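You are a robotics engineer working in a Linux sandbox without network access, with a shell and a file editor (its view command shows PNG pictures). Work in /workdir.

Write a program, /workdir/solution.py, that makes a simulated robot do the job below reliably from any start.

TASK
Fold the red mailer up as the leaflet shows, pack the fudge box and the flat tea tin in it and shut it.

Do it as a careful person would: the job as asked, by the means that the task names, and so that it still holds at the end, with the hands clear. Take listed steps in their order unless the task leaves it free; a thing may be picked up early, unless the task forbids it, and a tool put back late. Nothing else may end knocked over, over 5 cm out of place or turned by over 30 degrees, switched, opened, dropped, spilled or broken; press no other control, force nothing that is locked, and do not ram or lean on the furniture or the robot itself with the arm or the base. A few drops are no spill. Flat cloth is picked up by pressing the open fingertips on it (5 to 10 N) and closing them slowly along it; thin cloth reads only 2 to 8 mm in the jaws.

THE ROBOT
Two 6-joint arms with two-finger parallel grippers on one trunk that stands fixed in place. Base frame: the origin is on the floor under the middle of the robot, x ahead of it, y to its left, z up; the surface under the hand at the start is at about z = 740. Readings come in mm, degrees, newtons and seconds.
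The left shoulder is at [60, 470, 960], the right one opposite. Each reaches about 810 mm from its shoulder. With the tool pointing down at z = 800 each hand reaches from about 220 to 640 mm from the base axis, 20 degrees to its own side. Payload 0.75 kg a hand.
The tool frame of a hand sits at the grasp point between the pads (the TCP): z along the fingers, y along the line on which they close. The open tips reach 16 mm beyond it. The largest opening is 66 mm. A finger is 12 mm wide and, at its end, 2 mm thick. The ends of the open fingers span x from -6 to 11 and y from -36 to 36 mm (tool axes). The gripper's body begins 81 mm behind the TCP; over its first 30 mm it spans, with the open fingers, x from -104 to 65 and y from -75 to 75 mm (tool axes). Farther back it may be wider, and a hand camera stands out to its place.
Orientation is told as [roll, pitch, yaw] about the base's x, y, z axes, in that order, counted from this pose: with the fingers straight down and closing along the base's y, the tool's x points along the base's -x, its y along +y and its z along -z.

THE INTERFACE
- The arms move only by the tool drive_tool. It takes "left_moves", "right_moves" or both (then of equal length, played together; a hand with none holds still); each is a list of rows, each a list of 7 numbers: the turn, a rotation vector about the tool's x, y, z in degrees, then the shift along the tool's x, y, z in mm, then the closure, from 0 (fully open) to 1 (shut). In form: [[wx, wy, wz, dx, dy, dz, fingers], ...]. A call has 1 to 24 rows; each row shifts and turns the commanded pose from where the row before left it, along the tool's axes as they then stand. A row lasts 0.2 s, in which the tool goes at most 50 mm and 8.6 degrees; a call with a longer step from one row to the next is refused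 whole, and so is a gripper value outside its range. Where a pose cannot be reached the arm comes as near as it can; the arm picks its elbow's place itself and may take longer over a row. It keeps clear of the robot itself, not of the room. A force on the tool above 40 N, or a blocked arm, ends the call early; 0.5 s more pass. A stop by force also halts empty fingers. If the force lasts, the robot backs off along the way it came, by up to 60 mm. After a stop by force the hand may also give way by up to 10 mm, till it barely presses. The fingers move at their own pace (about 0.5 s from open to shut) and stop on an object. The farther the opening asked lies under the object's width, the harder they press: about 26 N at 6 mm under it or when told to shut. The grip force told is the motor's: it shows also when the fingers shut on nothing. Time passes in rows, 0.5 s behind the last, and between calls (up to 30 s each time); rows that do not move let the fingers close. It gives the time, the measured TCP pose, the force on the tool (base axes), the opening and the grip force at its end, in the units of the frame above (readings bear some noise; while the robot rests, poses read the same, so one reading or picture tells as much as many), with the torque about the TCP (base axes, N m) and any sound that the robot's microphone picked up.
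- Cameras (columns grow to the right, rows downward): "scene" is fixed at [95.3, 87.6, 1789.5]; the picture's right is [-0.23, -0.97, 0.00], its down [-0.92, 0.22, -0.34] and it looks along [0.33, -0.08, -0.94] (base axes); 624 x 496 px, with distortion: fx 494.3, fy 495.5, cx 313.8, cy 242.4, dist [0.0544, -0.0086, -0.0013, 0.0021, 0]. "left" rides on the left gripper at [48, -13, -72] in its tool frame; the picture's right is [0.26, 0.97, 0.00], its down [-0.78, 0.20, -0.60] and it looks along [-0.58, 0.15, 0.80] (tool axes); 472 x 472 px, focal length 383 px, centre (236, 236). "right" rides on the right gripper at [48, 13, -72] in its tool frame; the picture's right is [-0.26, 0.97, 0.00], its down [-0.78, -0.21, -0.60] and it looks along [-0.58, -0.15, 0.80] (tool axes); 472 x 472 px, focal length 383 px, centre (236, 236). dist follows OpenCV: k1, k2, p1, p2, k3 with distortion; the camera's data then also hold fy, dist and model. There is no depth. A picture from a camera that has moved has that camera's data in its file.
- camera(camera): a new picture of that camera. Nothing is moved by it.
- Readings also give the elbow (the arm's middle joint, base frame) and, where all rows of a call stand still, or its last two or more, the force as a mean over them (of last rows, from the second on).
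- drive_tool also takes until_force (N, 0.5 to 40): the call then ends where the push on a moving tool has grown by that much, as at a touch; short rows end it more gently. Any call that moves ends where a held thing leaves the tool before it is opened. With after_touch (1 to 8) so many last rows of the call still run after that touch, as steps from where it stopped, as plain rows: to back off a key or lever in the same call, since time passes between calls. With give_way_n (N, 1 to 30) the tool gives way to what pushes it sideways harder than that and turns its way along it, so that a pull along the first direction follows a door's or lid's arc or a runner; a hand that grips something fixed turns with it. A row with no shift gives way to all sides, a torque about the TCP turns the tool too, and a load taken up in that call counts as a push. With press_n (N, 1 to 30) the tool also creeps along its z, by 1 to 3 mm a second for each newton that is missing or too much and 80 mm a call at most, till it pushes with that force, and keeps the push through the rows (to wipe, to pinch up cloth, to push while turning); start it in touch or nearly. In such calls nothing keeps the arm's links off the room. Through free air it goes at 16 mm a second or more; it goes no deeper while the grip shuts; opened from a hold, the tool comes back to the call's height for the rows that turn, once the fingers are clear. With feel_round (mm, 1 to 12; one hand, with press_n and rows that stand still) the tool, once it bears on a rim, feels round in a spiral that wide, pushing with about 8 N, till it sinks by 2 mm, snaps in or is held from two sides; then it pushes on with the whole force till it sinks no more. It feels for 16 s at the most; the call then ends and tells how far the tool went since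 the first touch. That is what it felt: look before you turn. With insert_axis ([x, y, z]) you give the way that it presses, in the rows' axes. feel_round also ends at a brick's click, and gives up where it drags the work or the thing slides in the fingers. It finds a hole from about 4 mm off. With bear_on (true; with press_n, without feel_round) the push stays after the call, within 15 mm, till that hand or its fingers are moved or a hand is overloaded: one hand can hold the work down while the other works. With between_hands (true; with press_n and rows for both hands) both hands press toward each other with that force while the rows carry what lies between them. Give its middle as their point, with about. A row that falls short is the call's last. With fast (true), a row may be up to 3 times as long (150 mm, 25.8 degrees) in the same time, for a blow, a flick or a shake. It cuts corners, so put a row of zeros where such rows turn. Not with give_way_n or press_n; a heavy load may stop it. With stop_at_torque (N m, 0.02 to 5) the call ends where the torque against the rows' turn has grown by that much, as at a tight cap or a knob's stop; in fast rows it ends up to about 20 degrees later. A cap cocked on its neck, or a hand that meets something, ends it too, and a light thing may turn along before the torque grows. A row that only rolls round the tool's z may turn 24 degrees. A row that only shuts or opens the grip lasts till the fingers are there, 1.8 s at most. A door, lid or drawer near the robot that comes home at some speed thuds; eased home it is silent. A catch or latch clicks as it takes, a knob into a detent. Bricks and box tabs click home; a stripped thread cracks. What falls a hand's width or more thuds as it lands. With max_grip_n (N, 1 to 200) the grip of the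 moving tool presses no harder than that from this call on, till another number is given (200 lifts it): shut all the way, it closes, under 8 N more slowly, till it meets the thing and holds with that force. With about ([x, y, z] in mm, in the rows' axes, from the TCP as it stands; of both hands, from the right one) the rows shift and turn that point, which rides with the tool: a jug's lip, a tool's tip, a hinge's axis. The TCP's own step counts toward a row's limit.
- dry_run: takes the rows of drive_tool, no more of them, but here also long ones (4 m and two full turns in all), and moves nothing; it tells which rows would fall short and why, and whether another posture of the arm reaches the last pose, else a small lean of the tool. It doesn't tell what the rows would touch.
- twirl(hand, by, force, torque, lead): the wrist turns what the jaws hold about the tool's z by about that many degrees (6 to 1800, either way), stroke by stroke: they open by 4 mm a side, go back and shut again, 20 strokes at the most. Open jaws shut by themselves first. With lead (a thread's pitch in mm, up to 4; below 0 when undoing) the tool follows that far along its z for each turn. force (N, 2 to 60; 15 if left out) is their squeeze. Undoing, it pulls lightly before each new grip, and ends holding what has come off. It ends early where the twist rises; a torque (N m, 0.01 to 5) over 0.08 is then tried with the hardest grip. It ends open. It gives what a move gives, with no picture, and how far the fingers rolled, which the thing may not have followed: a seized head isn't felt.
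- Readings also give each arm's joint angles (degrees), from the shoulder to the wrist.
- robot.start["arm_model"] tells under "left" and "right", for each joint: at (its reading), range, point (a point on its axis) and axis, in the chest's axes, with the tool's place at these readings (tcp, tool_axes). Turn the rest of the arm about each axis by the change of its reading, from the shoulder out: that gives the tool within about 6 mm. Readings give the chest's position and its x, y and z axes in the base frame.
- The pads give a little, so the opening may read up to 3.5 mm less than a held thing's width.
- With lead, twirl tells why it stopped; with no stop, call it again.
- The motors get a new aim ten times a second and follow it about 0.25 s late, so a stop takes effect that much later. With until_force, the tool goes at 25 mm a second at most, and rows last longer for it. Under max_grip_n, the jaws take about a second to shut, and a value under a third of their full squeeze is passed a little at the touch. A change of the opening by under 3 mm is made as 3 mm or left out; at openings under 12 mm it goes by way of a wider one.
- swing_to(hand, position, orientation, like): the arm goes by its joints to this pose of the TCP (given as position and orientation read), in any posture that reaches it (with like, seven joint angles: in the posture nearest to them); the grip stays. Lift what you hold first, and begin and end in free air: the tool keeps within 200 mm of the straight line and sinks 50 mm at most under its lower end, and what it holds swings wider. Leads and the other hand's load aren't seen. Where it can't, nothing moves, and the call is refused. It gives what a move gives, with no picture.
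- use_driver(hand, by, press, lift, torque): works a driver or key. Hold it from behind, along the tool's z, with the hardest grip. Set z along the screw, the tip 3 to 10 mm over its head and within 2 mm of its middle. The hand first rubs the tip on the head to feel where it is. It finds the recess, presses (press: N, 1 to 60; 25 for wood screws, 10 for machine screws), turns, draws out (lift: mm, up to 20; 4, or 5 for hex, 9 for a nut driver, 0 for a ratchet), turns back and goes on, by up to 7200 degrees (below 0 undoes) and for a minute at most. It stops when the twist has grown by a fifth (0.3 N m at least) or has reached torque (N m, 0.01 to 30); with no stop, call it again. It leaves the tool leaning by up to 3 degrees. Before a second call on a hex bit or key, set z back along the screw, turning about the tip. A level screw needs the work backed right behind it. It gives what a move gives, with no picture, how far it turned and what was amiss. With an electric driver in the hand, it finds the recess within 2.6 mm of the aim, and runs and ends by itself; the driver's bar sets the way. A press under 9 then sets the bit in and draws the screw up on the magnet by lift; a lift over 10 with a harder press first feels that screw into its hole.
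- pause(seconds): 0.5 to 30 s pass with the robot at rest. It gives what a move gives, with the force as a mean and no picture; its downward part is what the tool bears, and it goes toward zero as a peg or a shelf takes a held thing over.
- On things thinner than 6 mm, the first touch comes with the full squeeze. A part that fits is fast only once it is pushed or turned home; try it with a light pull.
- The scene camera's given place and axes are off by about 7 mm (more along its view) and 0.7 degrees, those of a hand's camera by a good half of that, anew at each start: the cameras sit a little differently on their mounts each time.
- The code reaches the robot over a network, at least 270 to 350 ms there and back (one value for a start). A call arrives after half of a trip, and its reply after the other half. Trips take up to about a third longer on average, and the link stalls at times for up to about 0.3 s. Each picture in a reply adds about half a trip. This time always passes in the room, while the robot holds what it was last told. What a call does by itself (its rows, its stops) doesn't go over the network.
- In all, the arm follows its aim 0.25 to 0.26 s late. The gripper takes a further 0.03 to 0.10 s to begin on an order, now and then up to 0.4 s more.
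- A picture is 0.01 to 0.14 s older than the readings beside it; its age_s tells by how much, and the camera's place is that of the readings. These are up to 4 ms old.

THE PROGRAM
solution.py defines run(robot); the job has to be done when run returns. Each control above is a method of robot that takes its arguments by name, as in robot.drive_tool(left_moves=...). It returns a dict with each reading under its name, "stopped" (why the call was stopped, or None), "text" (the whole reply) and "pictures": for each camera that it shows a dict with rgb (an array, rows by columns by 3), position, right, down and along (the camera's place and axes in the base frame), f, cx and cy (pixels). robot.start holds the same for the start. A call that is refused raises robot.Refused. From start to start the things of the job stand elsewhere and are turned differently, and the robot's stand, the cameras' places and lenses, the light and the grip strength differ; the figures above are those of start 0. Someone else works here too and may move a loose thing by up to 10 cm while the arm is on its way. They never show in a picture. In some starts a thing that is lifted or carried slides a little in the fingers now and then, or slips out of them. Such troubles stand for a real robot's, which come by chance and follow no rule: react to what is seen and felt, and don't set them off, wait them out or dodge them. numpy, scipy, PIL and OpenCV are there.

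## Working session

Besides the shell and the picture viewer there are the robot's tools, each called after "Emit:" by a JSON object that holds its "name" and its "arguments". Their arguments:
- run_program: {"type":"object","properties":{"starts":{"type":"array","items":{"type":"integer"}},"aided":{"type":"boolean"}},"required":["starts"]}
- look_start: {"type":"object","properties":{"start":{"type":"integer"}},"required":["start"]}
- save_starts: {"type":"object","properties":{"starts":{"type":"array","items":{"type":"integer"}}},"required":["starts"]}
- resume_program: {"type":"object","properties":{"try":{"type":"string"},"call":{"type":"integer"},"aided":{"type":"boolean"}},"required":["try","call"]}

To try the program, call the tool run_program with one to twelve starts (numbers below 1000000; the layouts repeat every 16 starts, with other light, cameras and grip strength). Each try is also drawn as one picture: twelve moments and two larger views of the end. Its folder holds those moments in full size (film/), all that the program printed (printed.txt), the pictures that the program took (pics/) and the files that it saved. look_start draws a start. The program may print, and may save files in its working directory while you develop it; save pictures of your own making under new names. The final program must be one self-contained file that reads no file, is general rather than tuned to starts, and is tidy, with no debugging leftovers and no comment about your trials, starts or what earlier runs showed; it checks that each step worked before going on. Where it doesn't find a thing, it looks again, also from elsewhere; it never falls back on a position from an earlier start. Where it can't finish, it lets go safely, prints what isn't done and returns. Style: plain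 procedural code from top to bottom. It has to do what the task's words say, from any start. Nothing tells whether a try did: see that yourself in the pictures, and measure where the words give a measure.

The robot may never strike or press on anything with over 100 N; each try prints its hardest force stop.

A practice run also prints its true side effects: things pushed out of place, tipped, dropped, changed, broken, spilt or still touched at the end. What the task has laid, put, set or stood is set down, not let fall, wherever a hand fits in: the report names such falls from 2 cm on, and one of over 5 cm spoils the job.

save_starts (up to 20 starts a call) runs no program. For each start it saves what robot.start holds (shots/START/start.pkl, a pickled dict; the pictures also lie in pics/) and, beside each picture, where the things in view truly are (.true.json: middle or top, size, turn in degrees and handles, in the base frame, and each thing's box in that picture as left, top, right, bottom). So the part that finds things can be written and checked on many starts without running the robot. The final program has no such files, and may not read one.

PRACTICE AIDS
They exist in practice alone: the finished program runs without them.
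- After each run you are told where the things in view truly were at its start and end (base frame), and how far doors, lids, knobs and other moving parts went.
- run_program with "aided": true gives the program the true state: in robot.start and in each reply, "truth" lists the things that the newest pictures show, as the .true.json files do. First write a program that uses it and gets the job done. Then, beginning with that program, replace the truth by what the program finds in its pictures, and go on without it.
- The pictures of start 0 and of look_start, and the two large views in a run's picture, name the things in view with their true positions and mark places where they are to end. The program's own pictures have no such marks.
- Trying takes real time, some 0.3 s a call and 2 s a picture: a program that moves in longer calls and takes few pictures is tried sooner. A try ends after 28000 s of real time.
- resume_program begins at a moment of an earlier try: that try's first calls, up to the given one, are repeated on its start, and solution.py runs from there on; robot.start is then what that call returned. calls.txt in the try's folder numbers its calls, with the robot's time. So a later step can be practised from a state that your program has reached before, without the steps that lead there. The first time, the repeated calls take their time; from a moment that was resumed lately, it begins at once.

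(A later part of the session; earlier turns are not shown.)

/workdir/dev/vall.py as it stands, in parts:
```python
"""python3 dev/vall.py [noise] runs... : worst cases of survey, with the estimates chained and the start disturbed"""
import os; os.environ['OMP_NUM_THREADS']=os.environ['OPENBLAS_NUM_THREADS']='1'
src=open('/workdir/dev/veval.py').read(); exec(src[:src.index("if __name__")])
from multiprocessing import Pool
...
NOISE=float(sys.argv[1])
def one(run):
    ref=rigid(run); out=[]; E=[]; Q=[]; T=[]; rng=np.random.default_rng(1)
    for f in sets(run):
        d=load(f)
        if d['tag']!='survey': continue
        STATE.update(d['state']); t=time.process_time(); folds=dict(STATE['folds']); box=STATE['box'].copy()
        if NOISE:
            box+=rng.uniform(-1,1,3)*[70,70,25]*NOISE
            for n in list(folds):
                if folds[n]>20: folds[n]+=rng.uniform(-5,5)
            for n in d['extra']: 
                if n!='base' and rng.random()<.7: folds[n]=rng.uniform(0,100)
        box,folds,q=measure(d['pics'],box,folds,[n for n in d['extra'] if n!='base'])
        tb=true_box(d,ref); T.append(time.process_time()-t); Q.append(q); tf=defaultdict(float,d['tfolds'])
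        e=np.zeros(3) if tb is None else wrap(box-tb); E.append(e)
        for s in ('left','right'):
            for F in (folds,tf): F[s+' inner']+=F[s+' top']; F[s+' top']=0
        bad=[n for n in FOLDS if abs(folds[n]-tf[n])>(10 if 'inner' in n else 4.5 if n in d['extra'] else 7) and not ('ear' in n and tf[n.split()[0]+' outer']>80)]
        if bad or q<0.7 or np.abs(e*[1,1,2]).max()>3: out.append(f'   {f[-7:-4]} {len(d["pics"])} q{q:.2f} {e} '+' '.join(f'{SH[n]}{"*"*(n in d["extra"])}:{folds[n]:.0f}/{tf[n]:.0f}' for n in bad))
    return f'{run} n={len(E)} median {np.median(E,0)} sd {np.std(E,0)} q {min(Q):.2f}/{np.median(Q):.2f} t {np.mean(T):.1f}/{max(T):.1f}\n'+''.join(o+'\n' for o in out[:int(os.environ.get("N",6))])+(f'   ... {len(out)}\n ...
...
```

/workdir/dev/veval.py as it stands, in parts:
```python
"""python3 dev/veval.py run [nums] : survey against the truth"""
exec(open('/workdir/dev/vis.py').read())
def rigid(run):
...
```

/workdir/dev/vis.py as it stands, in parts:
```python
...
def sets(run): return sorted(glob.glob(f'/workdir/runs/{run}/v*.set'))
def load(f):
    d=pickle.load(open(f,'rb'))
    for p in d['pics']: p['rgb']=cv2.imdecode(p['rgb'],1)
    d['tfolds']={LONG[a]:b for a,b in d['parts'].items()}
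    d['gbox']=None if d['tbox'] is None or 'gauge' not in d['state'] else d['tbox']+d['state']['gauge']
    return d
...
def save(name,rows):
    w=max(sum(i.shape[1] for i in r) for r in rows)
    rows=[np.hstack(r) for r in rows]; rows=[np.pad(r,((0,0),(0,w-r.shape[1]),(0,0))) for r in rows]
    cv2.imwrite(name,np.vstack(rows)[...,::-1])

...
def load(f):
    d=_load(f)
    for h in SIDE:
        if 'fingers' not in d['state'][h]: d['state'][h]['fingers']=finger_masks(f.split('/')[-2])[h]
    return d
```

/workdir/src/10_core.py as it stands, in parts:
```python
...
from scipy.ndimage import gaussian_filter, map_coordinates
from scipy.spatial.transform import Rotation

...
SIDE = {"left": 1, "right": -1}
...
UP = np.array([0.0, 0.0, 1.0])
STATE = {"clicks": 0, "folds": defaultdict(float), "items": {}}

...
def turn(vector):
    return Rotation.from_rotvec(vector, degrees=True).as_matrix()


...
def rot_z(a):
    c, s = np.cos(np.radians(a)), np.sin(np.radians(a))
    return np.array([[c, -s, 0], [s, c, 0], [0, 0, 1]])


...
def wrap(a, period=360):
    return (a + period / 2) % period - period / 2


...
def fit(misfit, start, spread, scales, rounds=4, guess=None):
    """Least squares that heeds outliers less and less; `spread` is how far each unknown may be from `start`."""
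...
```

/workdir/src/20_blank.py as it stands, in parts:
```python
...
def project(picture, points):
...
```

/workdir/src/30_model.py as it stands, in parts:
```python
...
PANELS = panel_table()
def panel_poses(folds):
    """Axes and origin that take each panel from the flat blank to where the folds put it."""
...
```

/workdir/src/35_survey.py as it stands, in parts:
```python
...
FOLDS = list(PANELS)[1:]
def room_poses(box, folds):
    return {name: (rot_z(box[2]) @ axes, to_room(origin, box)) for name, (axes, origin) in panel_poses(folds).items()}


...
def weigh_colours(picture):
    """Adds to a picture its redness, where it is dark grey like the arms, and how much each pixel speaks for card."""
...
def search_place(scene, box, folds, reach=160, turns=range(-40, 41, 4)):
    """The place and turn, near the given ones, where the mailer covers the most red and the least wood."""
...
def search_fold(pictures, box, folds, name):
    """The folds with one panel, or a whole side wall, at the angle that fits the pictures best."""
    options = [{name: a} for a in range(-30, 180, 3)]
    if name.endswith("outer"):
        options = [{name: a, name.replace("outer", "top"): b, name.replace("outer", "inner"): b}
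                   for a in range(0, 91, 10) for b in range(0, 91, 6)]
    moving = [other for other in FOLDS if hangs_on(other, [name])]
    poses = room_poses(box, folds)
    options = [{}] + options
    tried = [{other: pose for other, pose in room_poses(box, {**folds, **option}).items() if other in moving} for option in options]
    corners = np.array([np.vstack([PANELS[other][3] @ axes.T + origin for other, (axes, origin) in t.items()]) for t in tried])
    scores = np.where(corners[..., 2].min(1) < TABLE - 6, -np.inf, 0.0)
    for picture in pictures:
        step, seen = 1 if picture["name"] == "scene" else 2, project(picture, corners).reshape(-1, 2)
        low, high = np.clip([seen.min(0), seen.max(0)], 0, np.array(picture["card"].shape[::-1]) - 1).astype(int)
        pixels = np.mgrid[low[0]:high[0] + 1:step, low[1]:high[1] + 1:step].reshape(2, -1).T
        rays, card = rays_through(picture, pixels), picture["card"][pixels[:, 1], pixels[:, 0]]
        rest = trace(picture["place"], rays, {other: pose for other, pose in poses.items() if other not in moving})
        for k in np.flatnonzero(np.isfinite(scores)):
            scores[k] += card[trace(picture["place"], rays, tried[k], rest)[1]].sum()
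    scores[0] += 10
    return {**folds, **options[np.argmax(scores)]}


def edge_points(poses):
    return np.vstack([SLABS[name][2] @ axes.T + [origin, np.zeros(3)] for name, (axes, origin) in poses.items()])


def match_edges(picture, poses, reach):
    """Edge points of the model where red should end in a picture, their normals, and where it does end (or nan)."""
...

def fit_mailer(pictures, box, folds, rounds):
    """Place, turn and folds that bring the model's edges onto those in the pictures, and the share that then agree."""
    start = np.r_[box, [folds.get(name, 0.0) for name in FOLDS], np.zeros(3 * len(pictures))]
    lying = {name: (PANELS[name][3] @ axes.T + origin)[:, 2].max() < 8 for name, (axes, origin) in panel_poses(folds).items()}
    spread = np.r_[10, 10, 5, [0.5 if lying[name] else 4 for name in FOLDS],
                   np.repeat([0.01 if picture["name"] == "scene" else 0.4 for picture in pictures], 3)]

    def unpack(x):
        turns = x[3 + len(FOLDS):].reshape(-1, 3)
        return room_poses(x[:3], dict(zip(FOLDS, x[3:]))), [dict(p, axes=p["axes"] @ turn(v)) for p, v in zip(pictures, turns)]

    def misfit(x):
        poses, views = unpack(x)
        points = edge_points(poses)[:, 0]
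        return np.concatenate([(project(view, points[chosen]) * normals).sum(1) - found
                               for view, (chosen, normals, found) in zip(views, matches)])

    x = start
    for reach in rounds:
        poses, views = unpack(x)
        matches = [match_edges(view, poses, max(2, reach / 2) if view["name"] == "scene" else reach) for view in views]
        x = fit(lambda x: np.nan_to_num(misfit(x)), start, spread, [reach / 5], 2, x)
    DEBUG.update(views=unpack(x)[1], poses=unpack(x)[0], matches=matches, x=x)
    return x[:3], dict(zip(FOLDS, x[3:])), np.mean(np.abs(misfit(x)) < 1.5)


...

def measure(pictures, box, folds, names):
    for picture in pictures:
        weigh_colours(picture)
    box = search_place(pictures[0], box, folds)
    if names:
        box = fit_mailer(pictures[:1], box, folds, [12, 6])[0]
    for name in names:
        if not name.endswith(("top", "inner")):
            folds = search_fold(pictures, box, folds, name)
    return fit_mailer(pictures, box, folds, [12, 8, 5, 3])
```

```bash
cd /workdir; cat > /tmp/p6.py <<'EOF'
def sub(f,a,b,n=1):
    s=open(f).read(); assert s.count(a)>=1,(f,a); open(f,'w').write(s.replace(a,b))
s=open('src/35_survey.py').read()
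s=s[:s.index('def measure')]+'''def measure(pictures, box, folds, names):
    """The mailer's place and folds, and how well they agree with the pictures; it looks farther while they agree ill."""
    for picture in pictures:
        weigh_colours(picture)
    best = box, folds, 0.0
    for moved, doubted in ((False, names), (True, names), (False, FOLDS), (True, FOLDS), (True, FOLDS)):
        place, angles = best[:2] if doubted is FOLDS and best[2] > 0.45 else (box, folds)
        if moved:
            place = search_place(pictures[0], box, angles)
        doubted = [name for name in doubted if not name.endswith(("top", "inner"))]
        for _ in range(1 + (len(doubted) > 1)):
            place = fit_mailer(pictures, place, angles, [14, 9, 6], 0.1)[0]
            for name in doubted:
                angles = search_fold(pictures, place, angles, name)
        best = max(best, fit_mailer(pictures, place, angles, [10, 7, 5, 3], 4.0), key=lambda found: found[2])
        if best[2] > 0.77:
            break
    return best
'''
open('src/35_survey.py','w').write(s)
sub('src/35_survey.py','def fit_mailer(pictures, box, folds, rounds):','def fit_mailer(pictures, box, folds, rounds, leeway):')
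sub('src/35_survey.py','[0.5 if lying[name] else 4 for name in FOLDS]','[leeway / (8 if lying[name] else 1) for name in FOLDS]')
sub('src/35_survey.py','''    scores[0] += 10
''','''    scores += [10 * (not any(option.values())) for option in options]
''')
sub('dev/vall.py','''            box+=rng.uniform(-1,1,3)*[70,70,25]*NOISE
''','''            if rng.random()<.6: box+=rng.uniform(-1,1,3)*[70,70,25]*NOISE*rng.uniform(0,1)**.5
''')
sub('dev/vall.py',"folds[n]=rng.uniform(0,100)","folds[n]=rng.uniform(0,100) if len(d['extra'])<6 else folds.get(n,0)")
sub('dev/vall.py',"if folds[n]>20: folds[n]+=rng.uniform(-5,5)","if folds[n]>20: folds[n]+=rng.uniform(-4,4)")
sub('dev/vall.py',"(10 if 'inner' in n else","(27 if 'inner' in n else")
EOF
python3 /tmp/p6.py; time python3 dev/vall.py 1 '052_*' '050_*'
```

```text
052_start1 n=35 median [0.8 0.2 0.1] sd [0.5 0.7 0.2] q 0.80/0.86 t 1.2/2.6
   099 2 q0.81 [ 0.2 -0.2  0.4] Rfe*:171/45
   204 3 q0.80 [ 0.4  0.3 -0.1] Rfe*:-11/88 Rbe*:23/84
   254 2 q0.85 [0.7 0.7 0.1] Rin*:28/56
   490 3 q0.82 [1.3 0.9 0.1] Lwing*:135/85
   519 3 q0.90 [ 1.3  1.5 -0.2] LID*:102/92 TUCK*:105/88
052_start11 n=36 median [ 0.   0.6 -0.2] sd [0.3 3.3 0.2] q 0.49/0.87 t 1.4/11.3
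   306 3 q0.86 [ 0.3  1.1 -0.4] Rin*:144/179
   321 2 q0.49 [ 0.1 20.6 -0. ] Lfe:174/88 Lbe:178/86 Lwing:134/0 Rout:72/90 Rin:131/179
   518 3 q0.90 [ 0.5  1.4 -0.3] LID*:99/91 TUCK*:96/88
052_start12 n=11 median [-0.6  0.8 -0.2] sd [0.2 0.4 0.2] q 0.86/0.90 t 2.5/10.3
052_start2 n=37 median [ 0.9  0.6 -0.4] sd [0.8 0.7 0.2] q 0.80/0.89 t 1.0/3.3
   209 3 q0.84 [ 0.7  0.6 -0.6] Rfe*:9/87 Rbe*:11/88
   300 3 q0.90 [ 0.6  0.6 -0.4] Rin*:144/179
   521 3 q0.91 [ 1.  -0.  -0.7] LID*:99/91 TUCK*:105/88
052_start3 n=38 median [-0.4  0.6 -0.3] sd [0.3 0.4 0.2] q 0.81/0.88 t 1.6/10.9
   241 3 q0.83 [-0.6  0.7 -0.1] Rfe*:178/88 Rbe*:150/86
   556 3 q0.83 [-0.2  0.8 -0. ] LID*:13/92 TUCK*:-5/88 Lwing:177/89 Rwing:177/89
052_start5 n=34 median [ 0.5 -0.2  0.3] sd [0.4 0.4 0.2] q 0.77/0.89 t 1.4/6.6
   269 2 q0.77 [ 1.  -0.5  0.2] Rin*:100/36
   315 2 q0.83 [ 0.1 -0.5  0.6] Lfe:180/87 Lbe:177/85
   357 3 q0.79 [1.  0.2 0.5] Lin*:61/179
   512 3 q0.85 [0.7 0.5 0.5] TUCK*:81/88
052_start8 n=39 median [-0.2  0.1 -0.3] sd [0.3 0.8 0.2] q 0.81/0.89 t 1.3/4.7
   296 3 q0.90 [-0.   0.1 -0. ] Rin*:144/179
   311 2 q0.87 [-0.1 -0.1 -0.3] Lout*:-0/6
052_start9 n=36 median [-0.3 -0.5  0.5] sd [0.3 0.6 0.2] q 0.83/0.88 t 1.3/5.8
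   251 2 q0.84 [-0.4 -0.4  0.3] Rout*:13/7 Rin*:22/55
   262 2 q0.87 [-0.2 -1.   0.5] Lfe:0/88
   310 2 q0.88 [-0.2  0.8  0.3] Lout*:-0/6
050_start0 n=34 median [ 0.3 -0.1  0.1] sd [ 8.5 17.1  8.6] q 0.02/0.87 t 3.4/20.9
   141 2 q0.88 [ 0.  -0.1  0. ] Rfe*:34/43
   161 3 q0.89 [ 0.3  0.1 -0.2] F*:78/98
   168 1 q0.94 [ 0.3  0.8 -0.2] Lbe:60/0
   216 3 q0.94 [ 0.1 -0.2  0. ] B*:75/97
   284 3 q0.89 [ 0.6 -0.4  0.5] B*:74/93
   334 3 q0.81 [ 0.7 -0.1  0.6] F*:79/89 Rbe*:87/131
   ... 14
050_start14 n=30 median [ 0.  -0.2 -0.3] sd [1.9 7.9 0.4] q 0.28/0.85 t 3.6/12.5
   090 2 q0.83 [-0.3 -0.4 -0.5] Rfe*:78/47
   109 3 q0.89 [ 0.1 -0.3 -0.7] F*:78/99
   116 1 q0.87 [-0.1 -0.4 -0.6] Rbe:61/1
   164 3 q0.92 [-0.1 -0.3  0.1] B*:75/97
   234 3 q0.91 [-0.  -1.  -0.3] B*:74/93
   240 2 q0.90 [ 0.4 -0.4 -0.4] Lout:77/1 Lin:156/1
   ... 18
050_start6 n=29 median [0.4 1.1 0.4] sd [0.4 0.3 0.2] q 0.81/0.87 t 3.3/8.6
   098 3 q0.93 [0.  1.  0.4] F*:78/99
   137 3 q0.94 [-0.4  0.4  0.5] B*:75/96
   173 3 q0.91 [0.1 1.2 0.4] B:54/46
   207 3 q0.89 [0.4 1.1 0.8] B*:75/93
   213 2 q0.84 [ 0.9  0.8 -0. ] Lout:70/1 Lin:168/1 Rbe:177/75
   261 3 q0.88 [0.7 1.1 0.2] F:79/89
   ... 15

real	6m39.485s
user	11m30.665s
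sys	0m0.662s
```

```bash
cd /workdir; cat > /tmp/p7.py <<'EOF'
def sub(f,a,b,n=1):
    s=open(f).read(); assert s.count(a)>=1,(f,a); open(f,'w').write(s.replace(a,b))
s=open('src/35_survey.py').read()
s=s[:s.index('def fit_mailer')]+'''def fit_mailer(pictures, box, folds, rounds, leeway):
    """Brings the model's edges onto those in the pictures; a hand's camera may turn a little for it.

    Gives the pictures as turned, the mailer's place, its folds, and the share of the edges that agree."""
    start = np.r_[box, [folds.get(name, 0.0) for name in FOLDS], np.zeros(3 * len(pictures))]
    lying = {name for name, (axes, origin) in panel_poses(folds).items() if (PANELS[name][3] @ axes[2] + origin[2]).max() < 8}
    spread = np.r_[10, 10, 5, [leeway / (8 if name in lying | STATE["locked"] else 1) for name in FOLDS],
                   np.repeat([0.01 if picture["name"] == "scene" else 0.3 for picture in pictures], 3)]

    def unpack(x):
        turns = x[3 + len(FOLDS):].reshape(-1, 3)
        return room_poses(x[:3], dict(zip(FOLDS, x[3:]))), [dict(p, axes=p["axes"] @ turn(v)) for p, v in zip(pictures, turns)]

    def misfit(x):
        poses, views = unpack(x)
        points = edge_points(poses)[:, 0]
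        return np.concatenate([(project(view, points[chosen]) * normals).sum(1) - found
                               for view, (chosen, normals, found) in zip(views, matches)])

    x = start
    for reach in rounds:
        poses, views = unpack(x)
        matches = [match_edges(view, poses, max(2, reach / 2) if view["name"] == "scene" else reach) for view in views]
        x = fit(lambda x: np.nan_to_num(misfit(x)), start, spread, [reach / 5], 2, x)
    DEBUG.update(views=unpack(x)[1], poses=unpack(x)[0], matches=matches, x=x)
    return unpack(x)[1], x[:3], dict(zip(FOLDS, x[3:])), np.mean(np.abs(misfit(x)) < 1.5)


DEBUG = {}


def measure(pictures, box, folds, names):
    """The mailer's place and folds, and how well they agree with the pictures; it looks farther while they agree ill."""
    for picture in pictures:
        weigh_colours(picture)
    best = box, folds, 0.0
    for moved, doubted in ((False, names), (True, names), (True, FOLDS), (True, FOLDS)):
        place, angles = best[:2] if doubted is FOLDS and best[2] > 0.45 else (box, folds)
        if moved:
            place = search_place(pictures[0], box, angles)
        views, place = fit_mailer(pictures, place, angles, [14, 9, 6], 0.1)[:2]
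        views, place, angles, agreement = fit_mailer(views, place, angles, [9, 6, 4, 3], 4.0)
        for _ in range(2):
            before = angles
            for name in doubted:
                if name not in STATE["locked"] and not name.endswith(("top", "inner")):
                    angles = search_fold(views, place, angles, name)
            if angles == before:
                break
            views, place, angles, agreement = fit_mailer(views, place, angles, [9, 6, 4, 3], 4.0)
        best = max(best, (place, angles, agreement), key=lambda found: found[2])
        if best[2] > (0.62 if moved else 0.76):
            break
    return best
'''
open('src/35_survey.py','w').write(s)
sub('src/35_survey.py','for a in range(-30, 180, 3)]','for a in range(-30, {"lid": 91, "tuck": 121}.get(name, 151), 3)]')
sub('src/35_survey.py','''    scores += [10 * (not any(option.values())) for option in options]
''','''    scores += [25 * (not option) + 10 * (not any(option.values())) for option in options]
''')
sub('src/10_core.py','"items": {}}','"locked": set(), "items": {}}')
open('dev/vis.py','a').write('''
def locks(d):
    F=d['state']['folds']; L=set()
    for s in ('left','right'):
        if F.get(s+' outer',0)>85 and F.get(s+' inner',0)>75 and (s+' outer' not in d['extra'] or len(d['extra'])>5): L|={'front','back',*[s+x for x in (' front ear',' back ear',' outer',' top',' inner')]}
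    return L
''')
sub('dev/vall.py',"STATE.update(d['state']);","STATE.update(d['state']); STATE['locked']=locks(d);")
sub('dev/veval.py',"STATE.update(d['state']);","STATE.update(d['state']); STATE['locked']=locks(d);")
sub('dev/vall.py',"if folds[n]>20: folds[n]","if folds[n]>20 and n not in STATE['locked']: folds[n]")
sub('dev/vall.py',"if n!='base' and rng","if n!='base' and n not in STATE['locked'] and rng")
EOF
python3 /tmp/p7.py; time python3 dev/vall.py 1 '052_*'
```

```text
052_start1 n=35 median [0.9 0.3 0. ] sd [0.5 0.5 0.2] q 0.81/0.87 t 1.2/2.4
   254 2 q0.85 [0.6 0.6 0.1] Rin*:28/56
   296 3 q0.85 [ 1.   0.8 -0.2] Rin*:130/179
   519 3 q0.89 [ 1.7  1.5 -0.2] TUCK*:99/88 Lwing:81/89
052_start11 n=36 median [ 0.1  0.6 -0.2] sd [0.3 0.4 0.2] q 0.80/0.88 t 1.4/3.9
   518 3 q0.91 [ 0.5  1.  -0.3] TUCK*:117/88 Rwing:82/89
052_start12 n=11 median [-0.7  0.9 -0.2] sd [0.2 0.4 0.2] q 0.86/0.90 t 1.8/6.9
052_start2 n=37 median [ 0.8  0.6 -0.4] sd [0.8 0.5 0.2] q 0.63/0.88 t 1.3/4.3
   521 3 q0.63 [ 1.3 -0.2 -0.6] LID*:18/91 TUCK*:0/88
052_start3 n=38 median [-0.4  0.6 -0.2] sd [0.3 0.3 0.2] q 0.82/0.89 t 1.2/6.1
052_start5 n=34 median [ 0.5 -0.2  0.3] sd [0.4 3.9 0.2] q 0.52/0.88 t 1.4/6.9
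   232 3 q0.87 [ 0.4 -0.4  0.2] Lbe*:69/85
   269 2 q0.77 [ 1.1 -0.5  0.2] Rin*:101/36
   315 2 q0.52 [ 0.4 22.8  0.8] Lout*:-2/6 Lin*:73/44
   512 3 q0.86 [ 0.  -0.1  0.6] TUCK*:99/88
052_start8 n=39 median [-0.2  0.1 -0.3] sd [0.3 0.5 0.2] q 0.81/0.88 t 1.4/3.4
   296 3 q0.87 [-0.1  0.2 -0. ] Rin*:129/179
   546 3 q0.89 [-0.1  1.  -0.2] TUCK*:108/88
052_start9 n=36 median [-0.3 -0.6  0.5] sd [0.4 0.5 0.2] q 0.78/0.88 t 1.2/3.1
   262 2 q0.78 [-0.1 -1.1  0.6] Rin*:104/34
   508 3 q0.92 [ 0.4 -0.3  0.6] TUCK*:102/88

real	3m19.937s
user	6m5.493s
sys	0m0.657s
```

```bash
cd /workdir; cat > /tmp/it.py <<'EOF'
import pickle,glob,re,os,sys
for run in sorted(glob.glob('/workdir/runs/05[02]_*')):
    last={}; out=[]
    fs=sorted([(int(re.sub(r'\D','',os.path.basename(f))),f) for f in glob.glob(run+'/*.ck')+glob.glob(run+'/v*.set')])
    for n,f in fs:
        d=pickle.load(open(f,'rb')); T=d['truth'] if isinstance(d,dict) else d[2]
        for a in T or []:
            if a['name'][0]=='f':
                c=tuple(a['centre'])+(a['yaw'],)
                if a['name'] not in last or max(abs(x-y) for x,y in zip(c,last[a['name']]))>6:
                    if n<385 and c[2]<752: out.append(f"{n}{a['name'][1]}:{c[0]:.0f},{c[1]:.0f},{c[3]:.0f}")
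                    last[a['name']]=c
    print(run[-11:],' '.join(out))
EOF
python3 /tmp/it.py; sed -n 1,8p runs/052_start3/log.txt | cut -c1-150; grep -B4 -A1 "AGAIN" runs/052_start8/log.txt | cut -c1-110
```

```text
/050_start0 37u:398,407,-116 37l:391,-290,57 48l:385,-390,43
050_start14 38u:428,331,9 38l:418,-258,-52 49l:419,-381,-68
/050_start6 38u:300,352,-93 38l:224,-394,105
/052_start1 38u:276,298,-10 38l:333,-232,34 48u:323,385,10 59l:327,-390,11
052_start11 40u:460,338,59 40l:528,-287,-57 51l:440,-383,-65
052_start12 79u:351,414,106 79l:360,-397,118
/052_start2 38u:325,394,12 38l:418,-250,36 48l:416,-391,18
/052_start3 37u:421,300,-4 37l:393,-224,11 48u:418,387,8 55l:309,-210,8 77l:311,-384,-19
/052_start5 37u:500,326,103 37l:343,-228,-18 48u:440,382,108 61l:340,-385,-42
/052_start8 34u:254,383,62 34l:335,-294,162 45l:334,-381,148 367u:240,319,61
/052_start9 38u:361,351,135 38l:343,-423,-158
[42 99s] above l:[-123.7 -175.6   30.7] e[ 1.3 -1.4 -1.3] F[-0.  1.  2.] |  box 381 89 741 yaw -154 tilt 0
[43 101s] around l:[-123.9 -174.6    3.8] e[ 2.1 -1.6 -2.2] F[-1. -1.  1.] |  box 381 89 741 yaw -154 tilt 0
[44 103s] grip 51.0 l:[-124.4 -174.4    3.7] e[ 1.6 -1.5 -2.3] F[ 1. -1.  1.] |  box 381 89 741 yaw -154 tilt 0
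[48 112s] aside l:[-162.1 -251.5   75.9] e[ 0.8 -1.7 -0.1] F[-0.  0. -2.] |  box 381 89 741 yaw -154 tilt 0
[51 123s] DONE moving the fudge box aside |  box 381 89 741 yaw -154 tilt 0
[55 137s] above r:[133.  285.2  30.8] e[ 2.7 -0.3 -1.2] F[-0. -1.  2.] |  box 381 89 741 yaw -154 tilt 0
[56 139s] around r:[128.3 285.8   7.2] e[ 0.2 -0.   1.2] F[0. 0. 1.] |  box 381 89 741 yaw -154 tilt 0
[57 141s] grip 0.0 r:[128.4 286.4   6.5] e[0.3 0.6 0.5] F[1. 0. 1.] |  box 381 89 741 yaw -154 tilt 0
[360 1047s] hold r:[85.3 -2.2 61.8] e[ 1.  -0.  -2.6] F[ 1.  3. 16.] | B=89 F=90 Lin=84 Ltop=95 Rbe=90 Rfe=90 
[367 1066s] above l:[-391.  -110.1   28.5] e[-0.2 -2.9 -3.5] F[0. 0. 2.] | B=89 F=90 Lbe=89 Lfe=89 Lin=84 Ltop
[368 1068s] around l:[-391.6 -107.4    3.5] e[-0.9 -2.5 -2.5] F[-0. -0.  2.] | B=89 F=90 Lbe=89 Lfe=89 Lin=84 
[369 1070s] grip 0.0 l:[-391.7 -106.4    3.4] e[-1.  -1.5 -2.6] F[-1. -1.  2.] | B=89 F=90 Lbe=89 Lfe=89 Lin=8
[369 1070s] AGAIN the left hand has missed the fudge box | B=89 F=90 Lbe=89 Lfe=89 Lin=84 Ltop=95 Rin=86 Rout=
[387 1124s] hold r:[86.1 -1.  61.4] e[ 1.9  1.1 -3. ] F[ 1.  5. 18.] | B=90 F=90 Lin=84 Ltop=95 Rbe=89 Rfe=89 
```

```bash
cd /workdir; cat >> dev/vis.py <<'EOF'
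def titem(d,name,ref):
    a=[a for a in d['truth'] if a['name']==name]
    if not a: return None
    a=a[0]; p0,g=ref; return np.r_[(rot_z(g[2])[:2,:2]@(np.array(a['centre'][:2])-p0[:2]))+p0[:2]+g[:2],a['yaw']+g[2]],a['centre'][2]
def rigid(run):
    d=pickle.load(open(sets(run)[1],'rb')); return d['tbox'],d['state']['gauge']
def rectify(p,place,z,half=(75,50),cell=.5):
    u,v=np.meshgrid(np.arange(-half[0],half[0],cell),np.arange(half[1],-half[1],-cell))
    P=np.stack([u,v,0*u],-1)@rot_z(place[2]).T+[*place[:2],z]; px=project(p,P).astype(np.float32)
    return cv2.remap(p['rgb'],px[...,0],px[...,1],cv2.INTER_LINEAR)
EOF
cat > /tmp/v3.py <<'EOF'
exec(open('/workdir/dev/vis.py').read())
rows=[]
for run in ['052_start1','052_start2','052_start3','052_start8','052_start9','052_start11','050_start0']:
    ref=rigid(run); r={}
    for f in sets(run):
        d=pickle.load(open(f,'rb'))
        if d['tag']!='item': continue
        d=load(f); p=d['pics'][0]; t=titem(d,d['extra'],ref)
        r[(d['extra'],p['name']=='scene')]=rectify(p,t[0],757)
        if p['name']!='scene': r[(d['extra'],-1)]=cv2.resize(p['rgb'],(200,200),interpolation=cv2.INTER_AREA)
    rows.append([r[k] for k in sorted(r)])
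save('/tmp/m.png',rows)
EOF
python3 /tmp/v3.py
```

```text
(no output)
```

View /tmp/m.png

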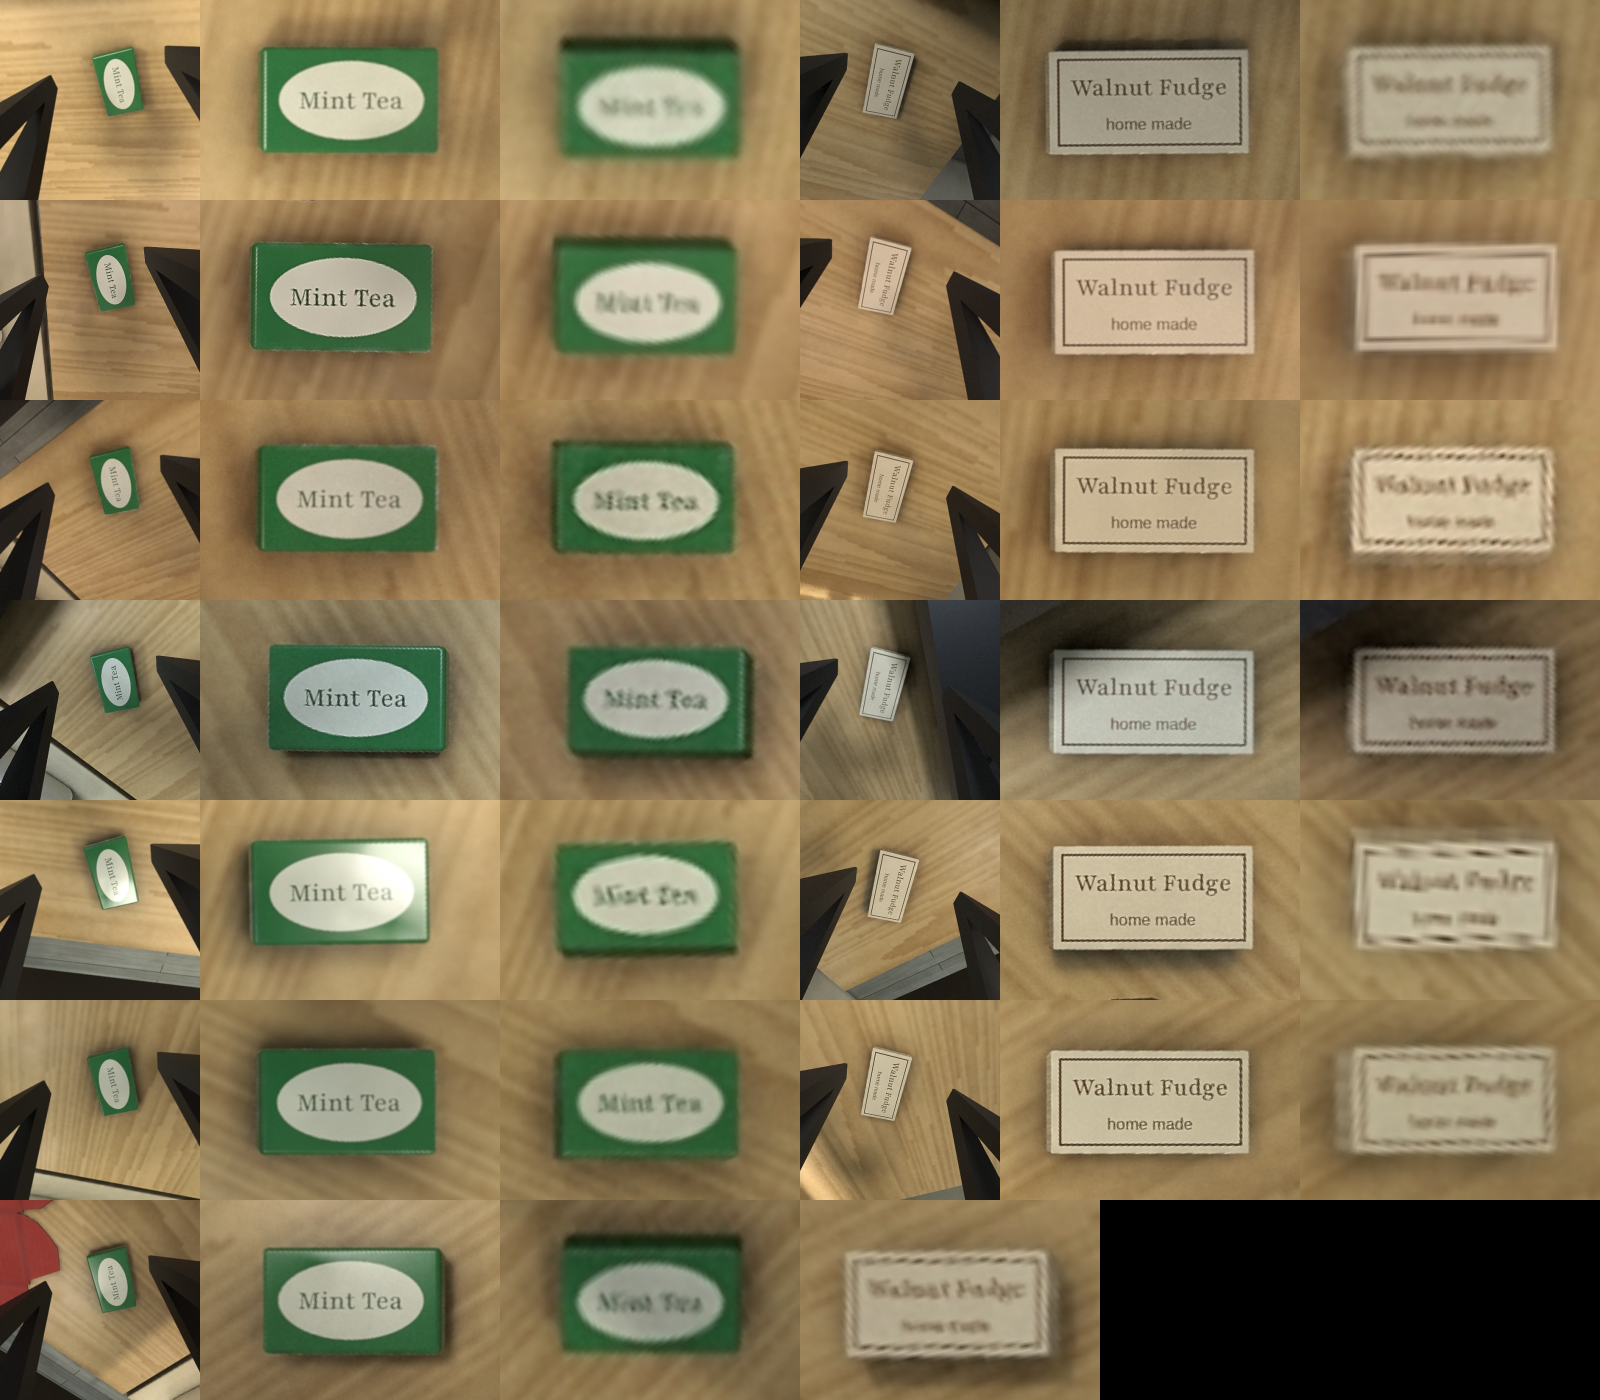

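```bash
cd /workdir; cat > src/65_items.py <<'EOF'


# ---------------------------------------------------------------- finding the items

SIZES = {"fudge box": (100, 52, 17), "flat tea tin": (90, 54, 17)}
WOOD, RED = (175, 135, 85), (95, 28, 24)
LIKENESS = 0.62


def shades(rgb):
    """Colours in a form to which the light only adds."""
    red, green, blue = np.moveaxis(np.log(np.float32(rgb) + 15), -1, 0)
    return np.stack([2 * (red - green), 3 * (blue - green), green], -1)


def item_look(name, u, v, ground):
    """The shades of an item's top, and of the ground around it, at places along and across it."""
    def within(length, width, middle=0):
        return (np.abs(u) < length / 2) & (np.abs(v - middle) < width / 2)

    rgb = np.full((*u.shape, 3), ground)
    if name == "fudge box":
        layers = [(within(100, 52), (210, 190, 155)), (within(93, 45), (125, 92, 62)), (within(89, 41), (210, 190, 155)),
                  (within(78, 7, 7) | within(44, 5, -11), (172, 146, 114))]
    else:
        layers = [(within(90, 54), (55, 120, 58)), (np.hypot(u / 36.5, v / 20) < 1, (205, 200, 178))]
    for area, colour in layers:
        rgb[area] = colour
    return shades(rgb)


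def find_item(picture, name, middle, reach, top, ground=WOOD, margin=8):
    """The place and turn of an item whose top is level at the height `top`, within `reach` of `middle`, or None."""
    image, free = shades(picture["rgb"]), np.ones(picture["rgb"].shape[:2])
    if picture["name"] in SIDE:
        free[STATE[picture["name"]]["fingers"]] = 0

    def seen(image, points):
        pixels = project(picture, np.insert(points, 2, top, axis=-1)).astype(np.float32)
        return cv2.remap(image, pixels[..., 0], pixels[..., 1], cv2.INTER_LINEAR)

    def grid(x, y, cell):
        return np.stack(np.meshgrid(np.arange(-x, x + 1, cell), np.arange(-y, y + 1, cell)), -1)

    def likeness(place):
        points = places @ rot_z(place[2])[:2, :2].T + place[:2]
        weight, there = seen(free, points)[..., None] + 1e-9, seen(image, points)
        a, b = [each - (each * weight).sum((0, 1)) / weight.sum() for each in (there, wanted)]
        return (a * b * weight).sum() / np.sqrt((a * a * weight).sum() * (b * b * weight).sum() + 1e-9) * min(1, 2 * weight.mean())

    points = grid(reach[0] + 58, reach[1] + 58, 2.0) + middle[:2]
    view, known = seen(image, points), seen(free, points) > 0.5
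    view[~known] = np.median(view[known], axis=0) if known.any() else 0
    found = []
    for yaw in range(0, 360, 8):
        u, v = np.moveaxis(grid(58, 58, 1.0) @ rot_z(yaw)[:2, :2], -1, 0)
        template = gaussian_filter(item_look(name, u, v, ground), (1, 1, 0))[::2, ::2]
        _, score, _, (column, row) = cv2.minMaxLoc(cv2.matchTemplate(view, template, cv2.TM_CCOEFF_NORMED))
        found.append((score, *points[row + 29, column + 29], yaw))
    places = grid(SIZES[name][0] // 2 + margin, SIZES[name][1] // 2 + margin, 1.0)
    wanted = gaussian_filter(item_look(name, places[..., 0], places[..., 1], ground), (1, 1, 0))
    starts = [np.add(place[1:], [0, 0, half]) for place in sorted(found)[-2:] for half in (0, 180)]
    best = min((minimize(lambda place: -likeness(place), start, method="Nelder-Mead",
                         options=dict(initial_simplex=start + 3 * np.eye(4, 3), xatol=0.2, fatol=1)) for start in starts),
               key=lambda result: result.fun)
    DEBUG["item"] = -best.fun, best.x
    return best.x if -best.fun > LIKENESS else None
EOF
sed -i 's/^from scipy.spatial.transform import Rotation/from scipy.optimize import minimize\n&/' src/10_core.py; sed -i '/^SIZES = /d' src/70_pack.py
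cat > dev/ieval.py <<'EOF'
import os; os.environ['OMP_NUM_THREADS']=os.environ['OPENBLAS_NUM_THREADS']='1'
exec(open('/workdir/dev/vis.py').read())
from multiprocessing import Pool
cv2.setNumThreads(1)
def one(run):
    ref=rigid(run); out=run[-11:]+' '; packed=0
    for f in sets(run):
        d=pickle.load(open(f,'rb'))
        if d['tag']=='item':
            d=load(f); STATE.update(d['state']); p=d['pics'][0]; name=d['extra']; t,z=titem(d,name,ref); t0=time.process_time()
            if z>750: continue
            find_item(p,name,*(([400,0],(260,620)) if p['name']=='scene' else (t[:2]+[20,-15],(110,110))),757)
            s,x=DEBUG['item']; e=x-t; e[2]=wrap(e[2],180)
            out+=f" {name[1]}{p['name'][0]}{s:.2f}"+(f'{e.round()}' if np.abs(e).max()>3 else '')
            if p['name']=='scene':
                q=dict(p,rgb=p['rgb'].copy()); c=project(p,[*t[:2],750]).astype(int); m=np.zeros(q['rgb'].shape[:2],np.uint8); cv2.circle(m,tuple(map(int,c)),32,1,-1); q['rgb']=cv2.inpaint(q['rgb'],m,3,cv2.INPAINT_TELEA)
                if not out.count(name[1]+'s')>1: find_item(q,name,[400,0],(260,620),757); out+=f"(no:{DEBUG['item'][0]:.2f})"
        elif len(d['pics'])==3 and packed<2:
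            d=load(f); STATE.update(d['state']); name=list(SIZES)[packed]; r=titem(d,name,ref)
            if r and r[1]>750 and abs(r[0][1])<60:
                out+='\n      in'
                for p in d['pics']:
                    find_item(p,name,STATE['box'],(50,50),760+17*packed,RED,3); s,x=DEBUG['item']; e=x-r[0]; e[2]=wrap(e[2],180); out+=f" {name[1]}{p['name'][0]}{s:.2f}"+(f'{e.round()}' if np.abs(e).max()>3 else '')
                packed+=1
    return out.replace('\n     ','')+'\n'
runs=[os.path.basename(r) for a in sys.argv[1:] for r in sorted(glob.glob('/workdir/runs/'+a))]
with Pool(2) as p: print(''.join(p.map(one,runs,1)))
EOF
time python3 dev/ieval.py '052_*' '050_*'
```

```text
052_start1  us0.82(no:0.48) ls0.87(no:0.32) ul0.73 us0.84 lr0.96 ls0.83 us0.85 ul0.79 in us0.80 ul0.75[-1. -3. -1.] ur0.79[ 0.  6. -0.] ls0.83 lr0.95 in ls0.78 ll0.81 lr0.85
052_start11  us0.85(no:0.49) ls0.94(no:0.29) lr0.95 ls0.95 us0.85 ul0.84 in us0.82 ul0.75[-1. -6. -1.] ur0.74[-0.  8. -0.] ls0.95 lr0.95 in ls0.83 ll0.82 lr0.82
052_start12  us0.83(no:0.45) ls0.94(no:0.30)
052_start2  us0.86(no:0.51) ls0.91(no:0.29) lr0.96[-4. -0. -1.] ls0.90 us0.86 ul0.86 in us0.82 ul0.74[-0. -5. -0.] ur0.81[-1.  5. -1.] ls0.90 lr0.95[-4.  0. -1.] in ls0.78 ll0.81 lr0.85
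052_start3  us0.87(no:0.29) ls0.95(no:0.29) ul0.84 us0.86 lr0.81 lr0.89 lr0.96 ls0.94 us0.86 ul0.86 in us0.85 ul0.74 ur0.79[1. 8. 0.] ls0.94 lr0.96 in ls0.85 ll0.86 lr0.80
052_start5  us0.79(no:0.49) ls0.95(no:0.20) ul0.70 us0.81 lr0.94 ls0.94 us0.81 ul0.71 in us0.82 ul0.74[-0. -4.  0.] ur0.80[0. 6. 1.] ls0.94 lr0.93 in ls0.80 ll0.83 lr0.84
052_start8  us0.78(no:0.41) ls0.93(no:0.23) lr0.95 ls0.92 us0.78 ul0.79 us0.69 ul0.68 in us0.83 ul0.80 ur0.72[-2.  8. -0.] ls0.92 lr0.94[-3.  1. -1.] in ls0.82 ll0.80 lr0.84
052_start9  us0.85[-4.  0.  0.](no:0.45) ls0.93(no:0.24) us0.85[-4.  0.  0.] ul0.77 in us0.83 ul0.76[-1. -5.  1.] ur0.80[-0.  5.  1.] ls0.93 lr0.74[ 6. -2.  1.] in ls0.81 ll0.82 lr0.81
050_start0  us0.80(no:0.51) ls0.90(no:0.24) lr0.87 ls0.86
050_start14  us0.64[-5. -0. -0.](no:0.54) ls0.93(no:0.14) lr0.95[-3. -1.  0.] ls0.93
050_start6  us0.83(no:0.44) ls0.79(no:0.25)

real	1m23.994s
user	2m42.685s
sys	0m1.397s
```

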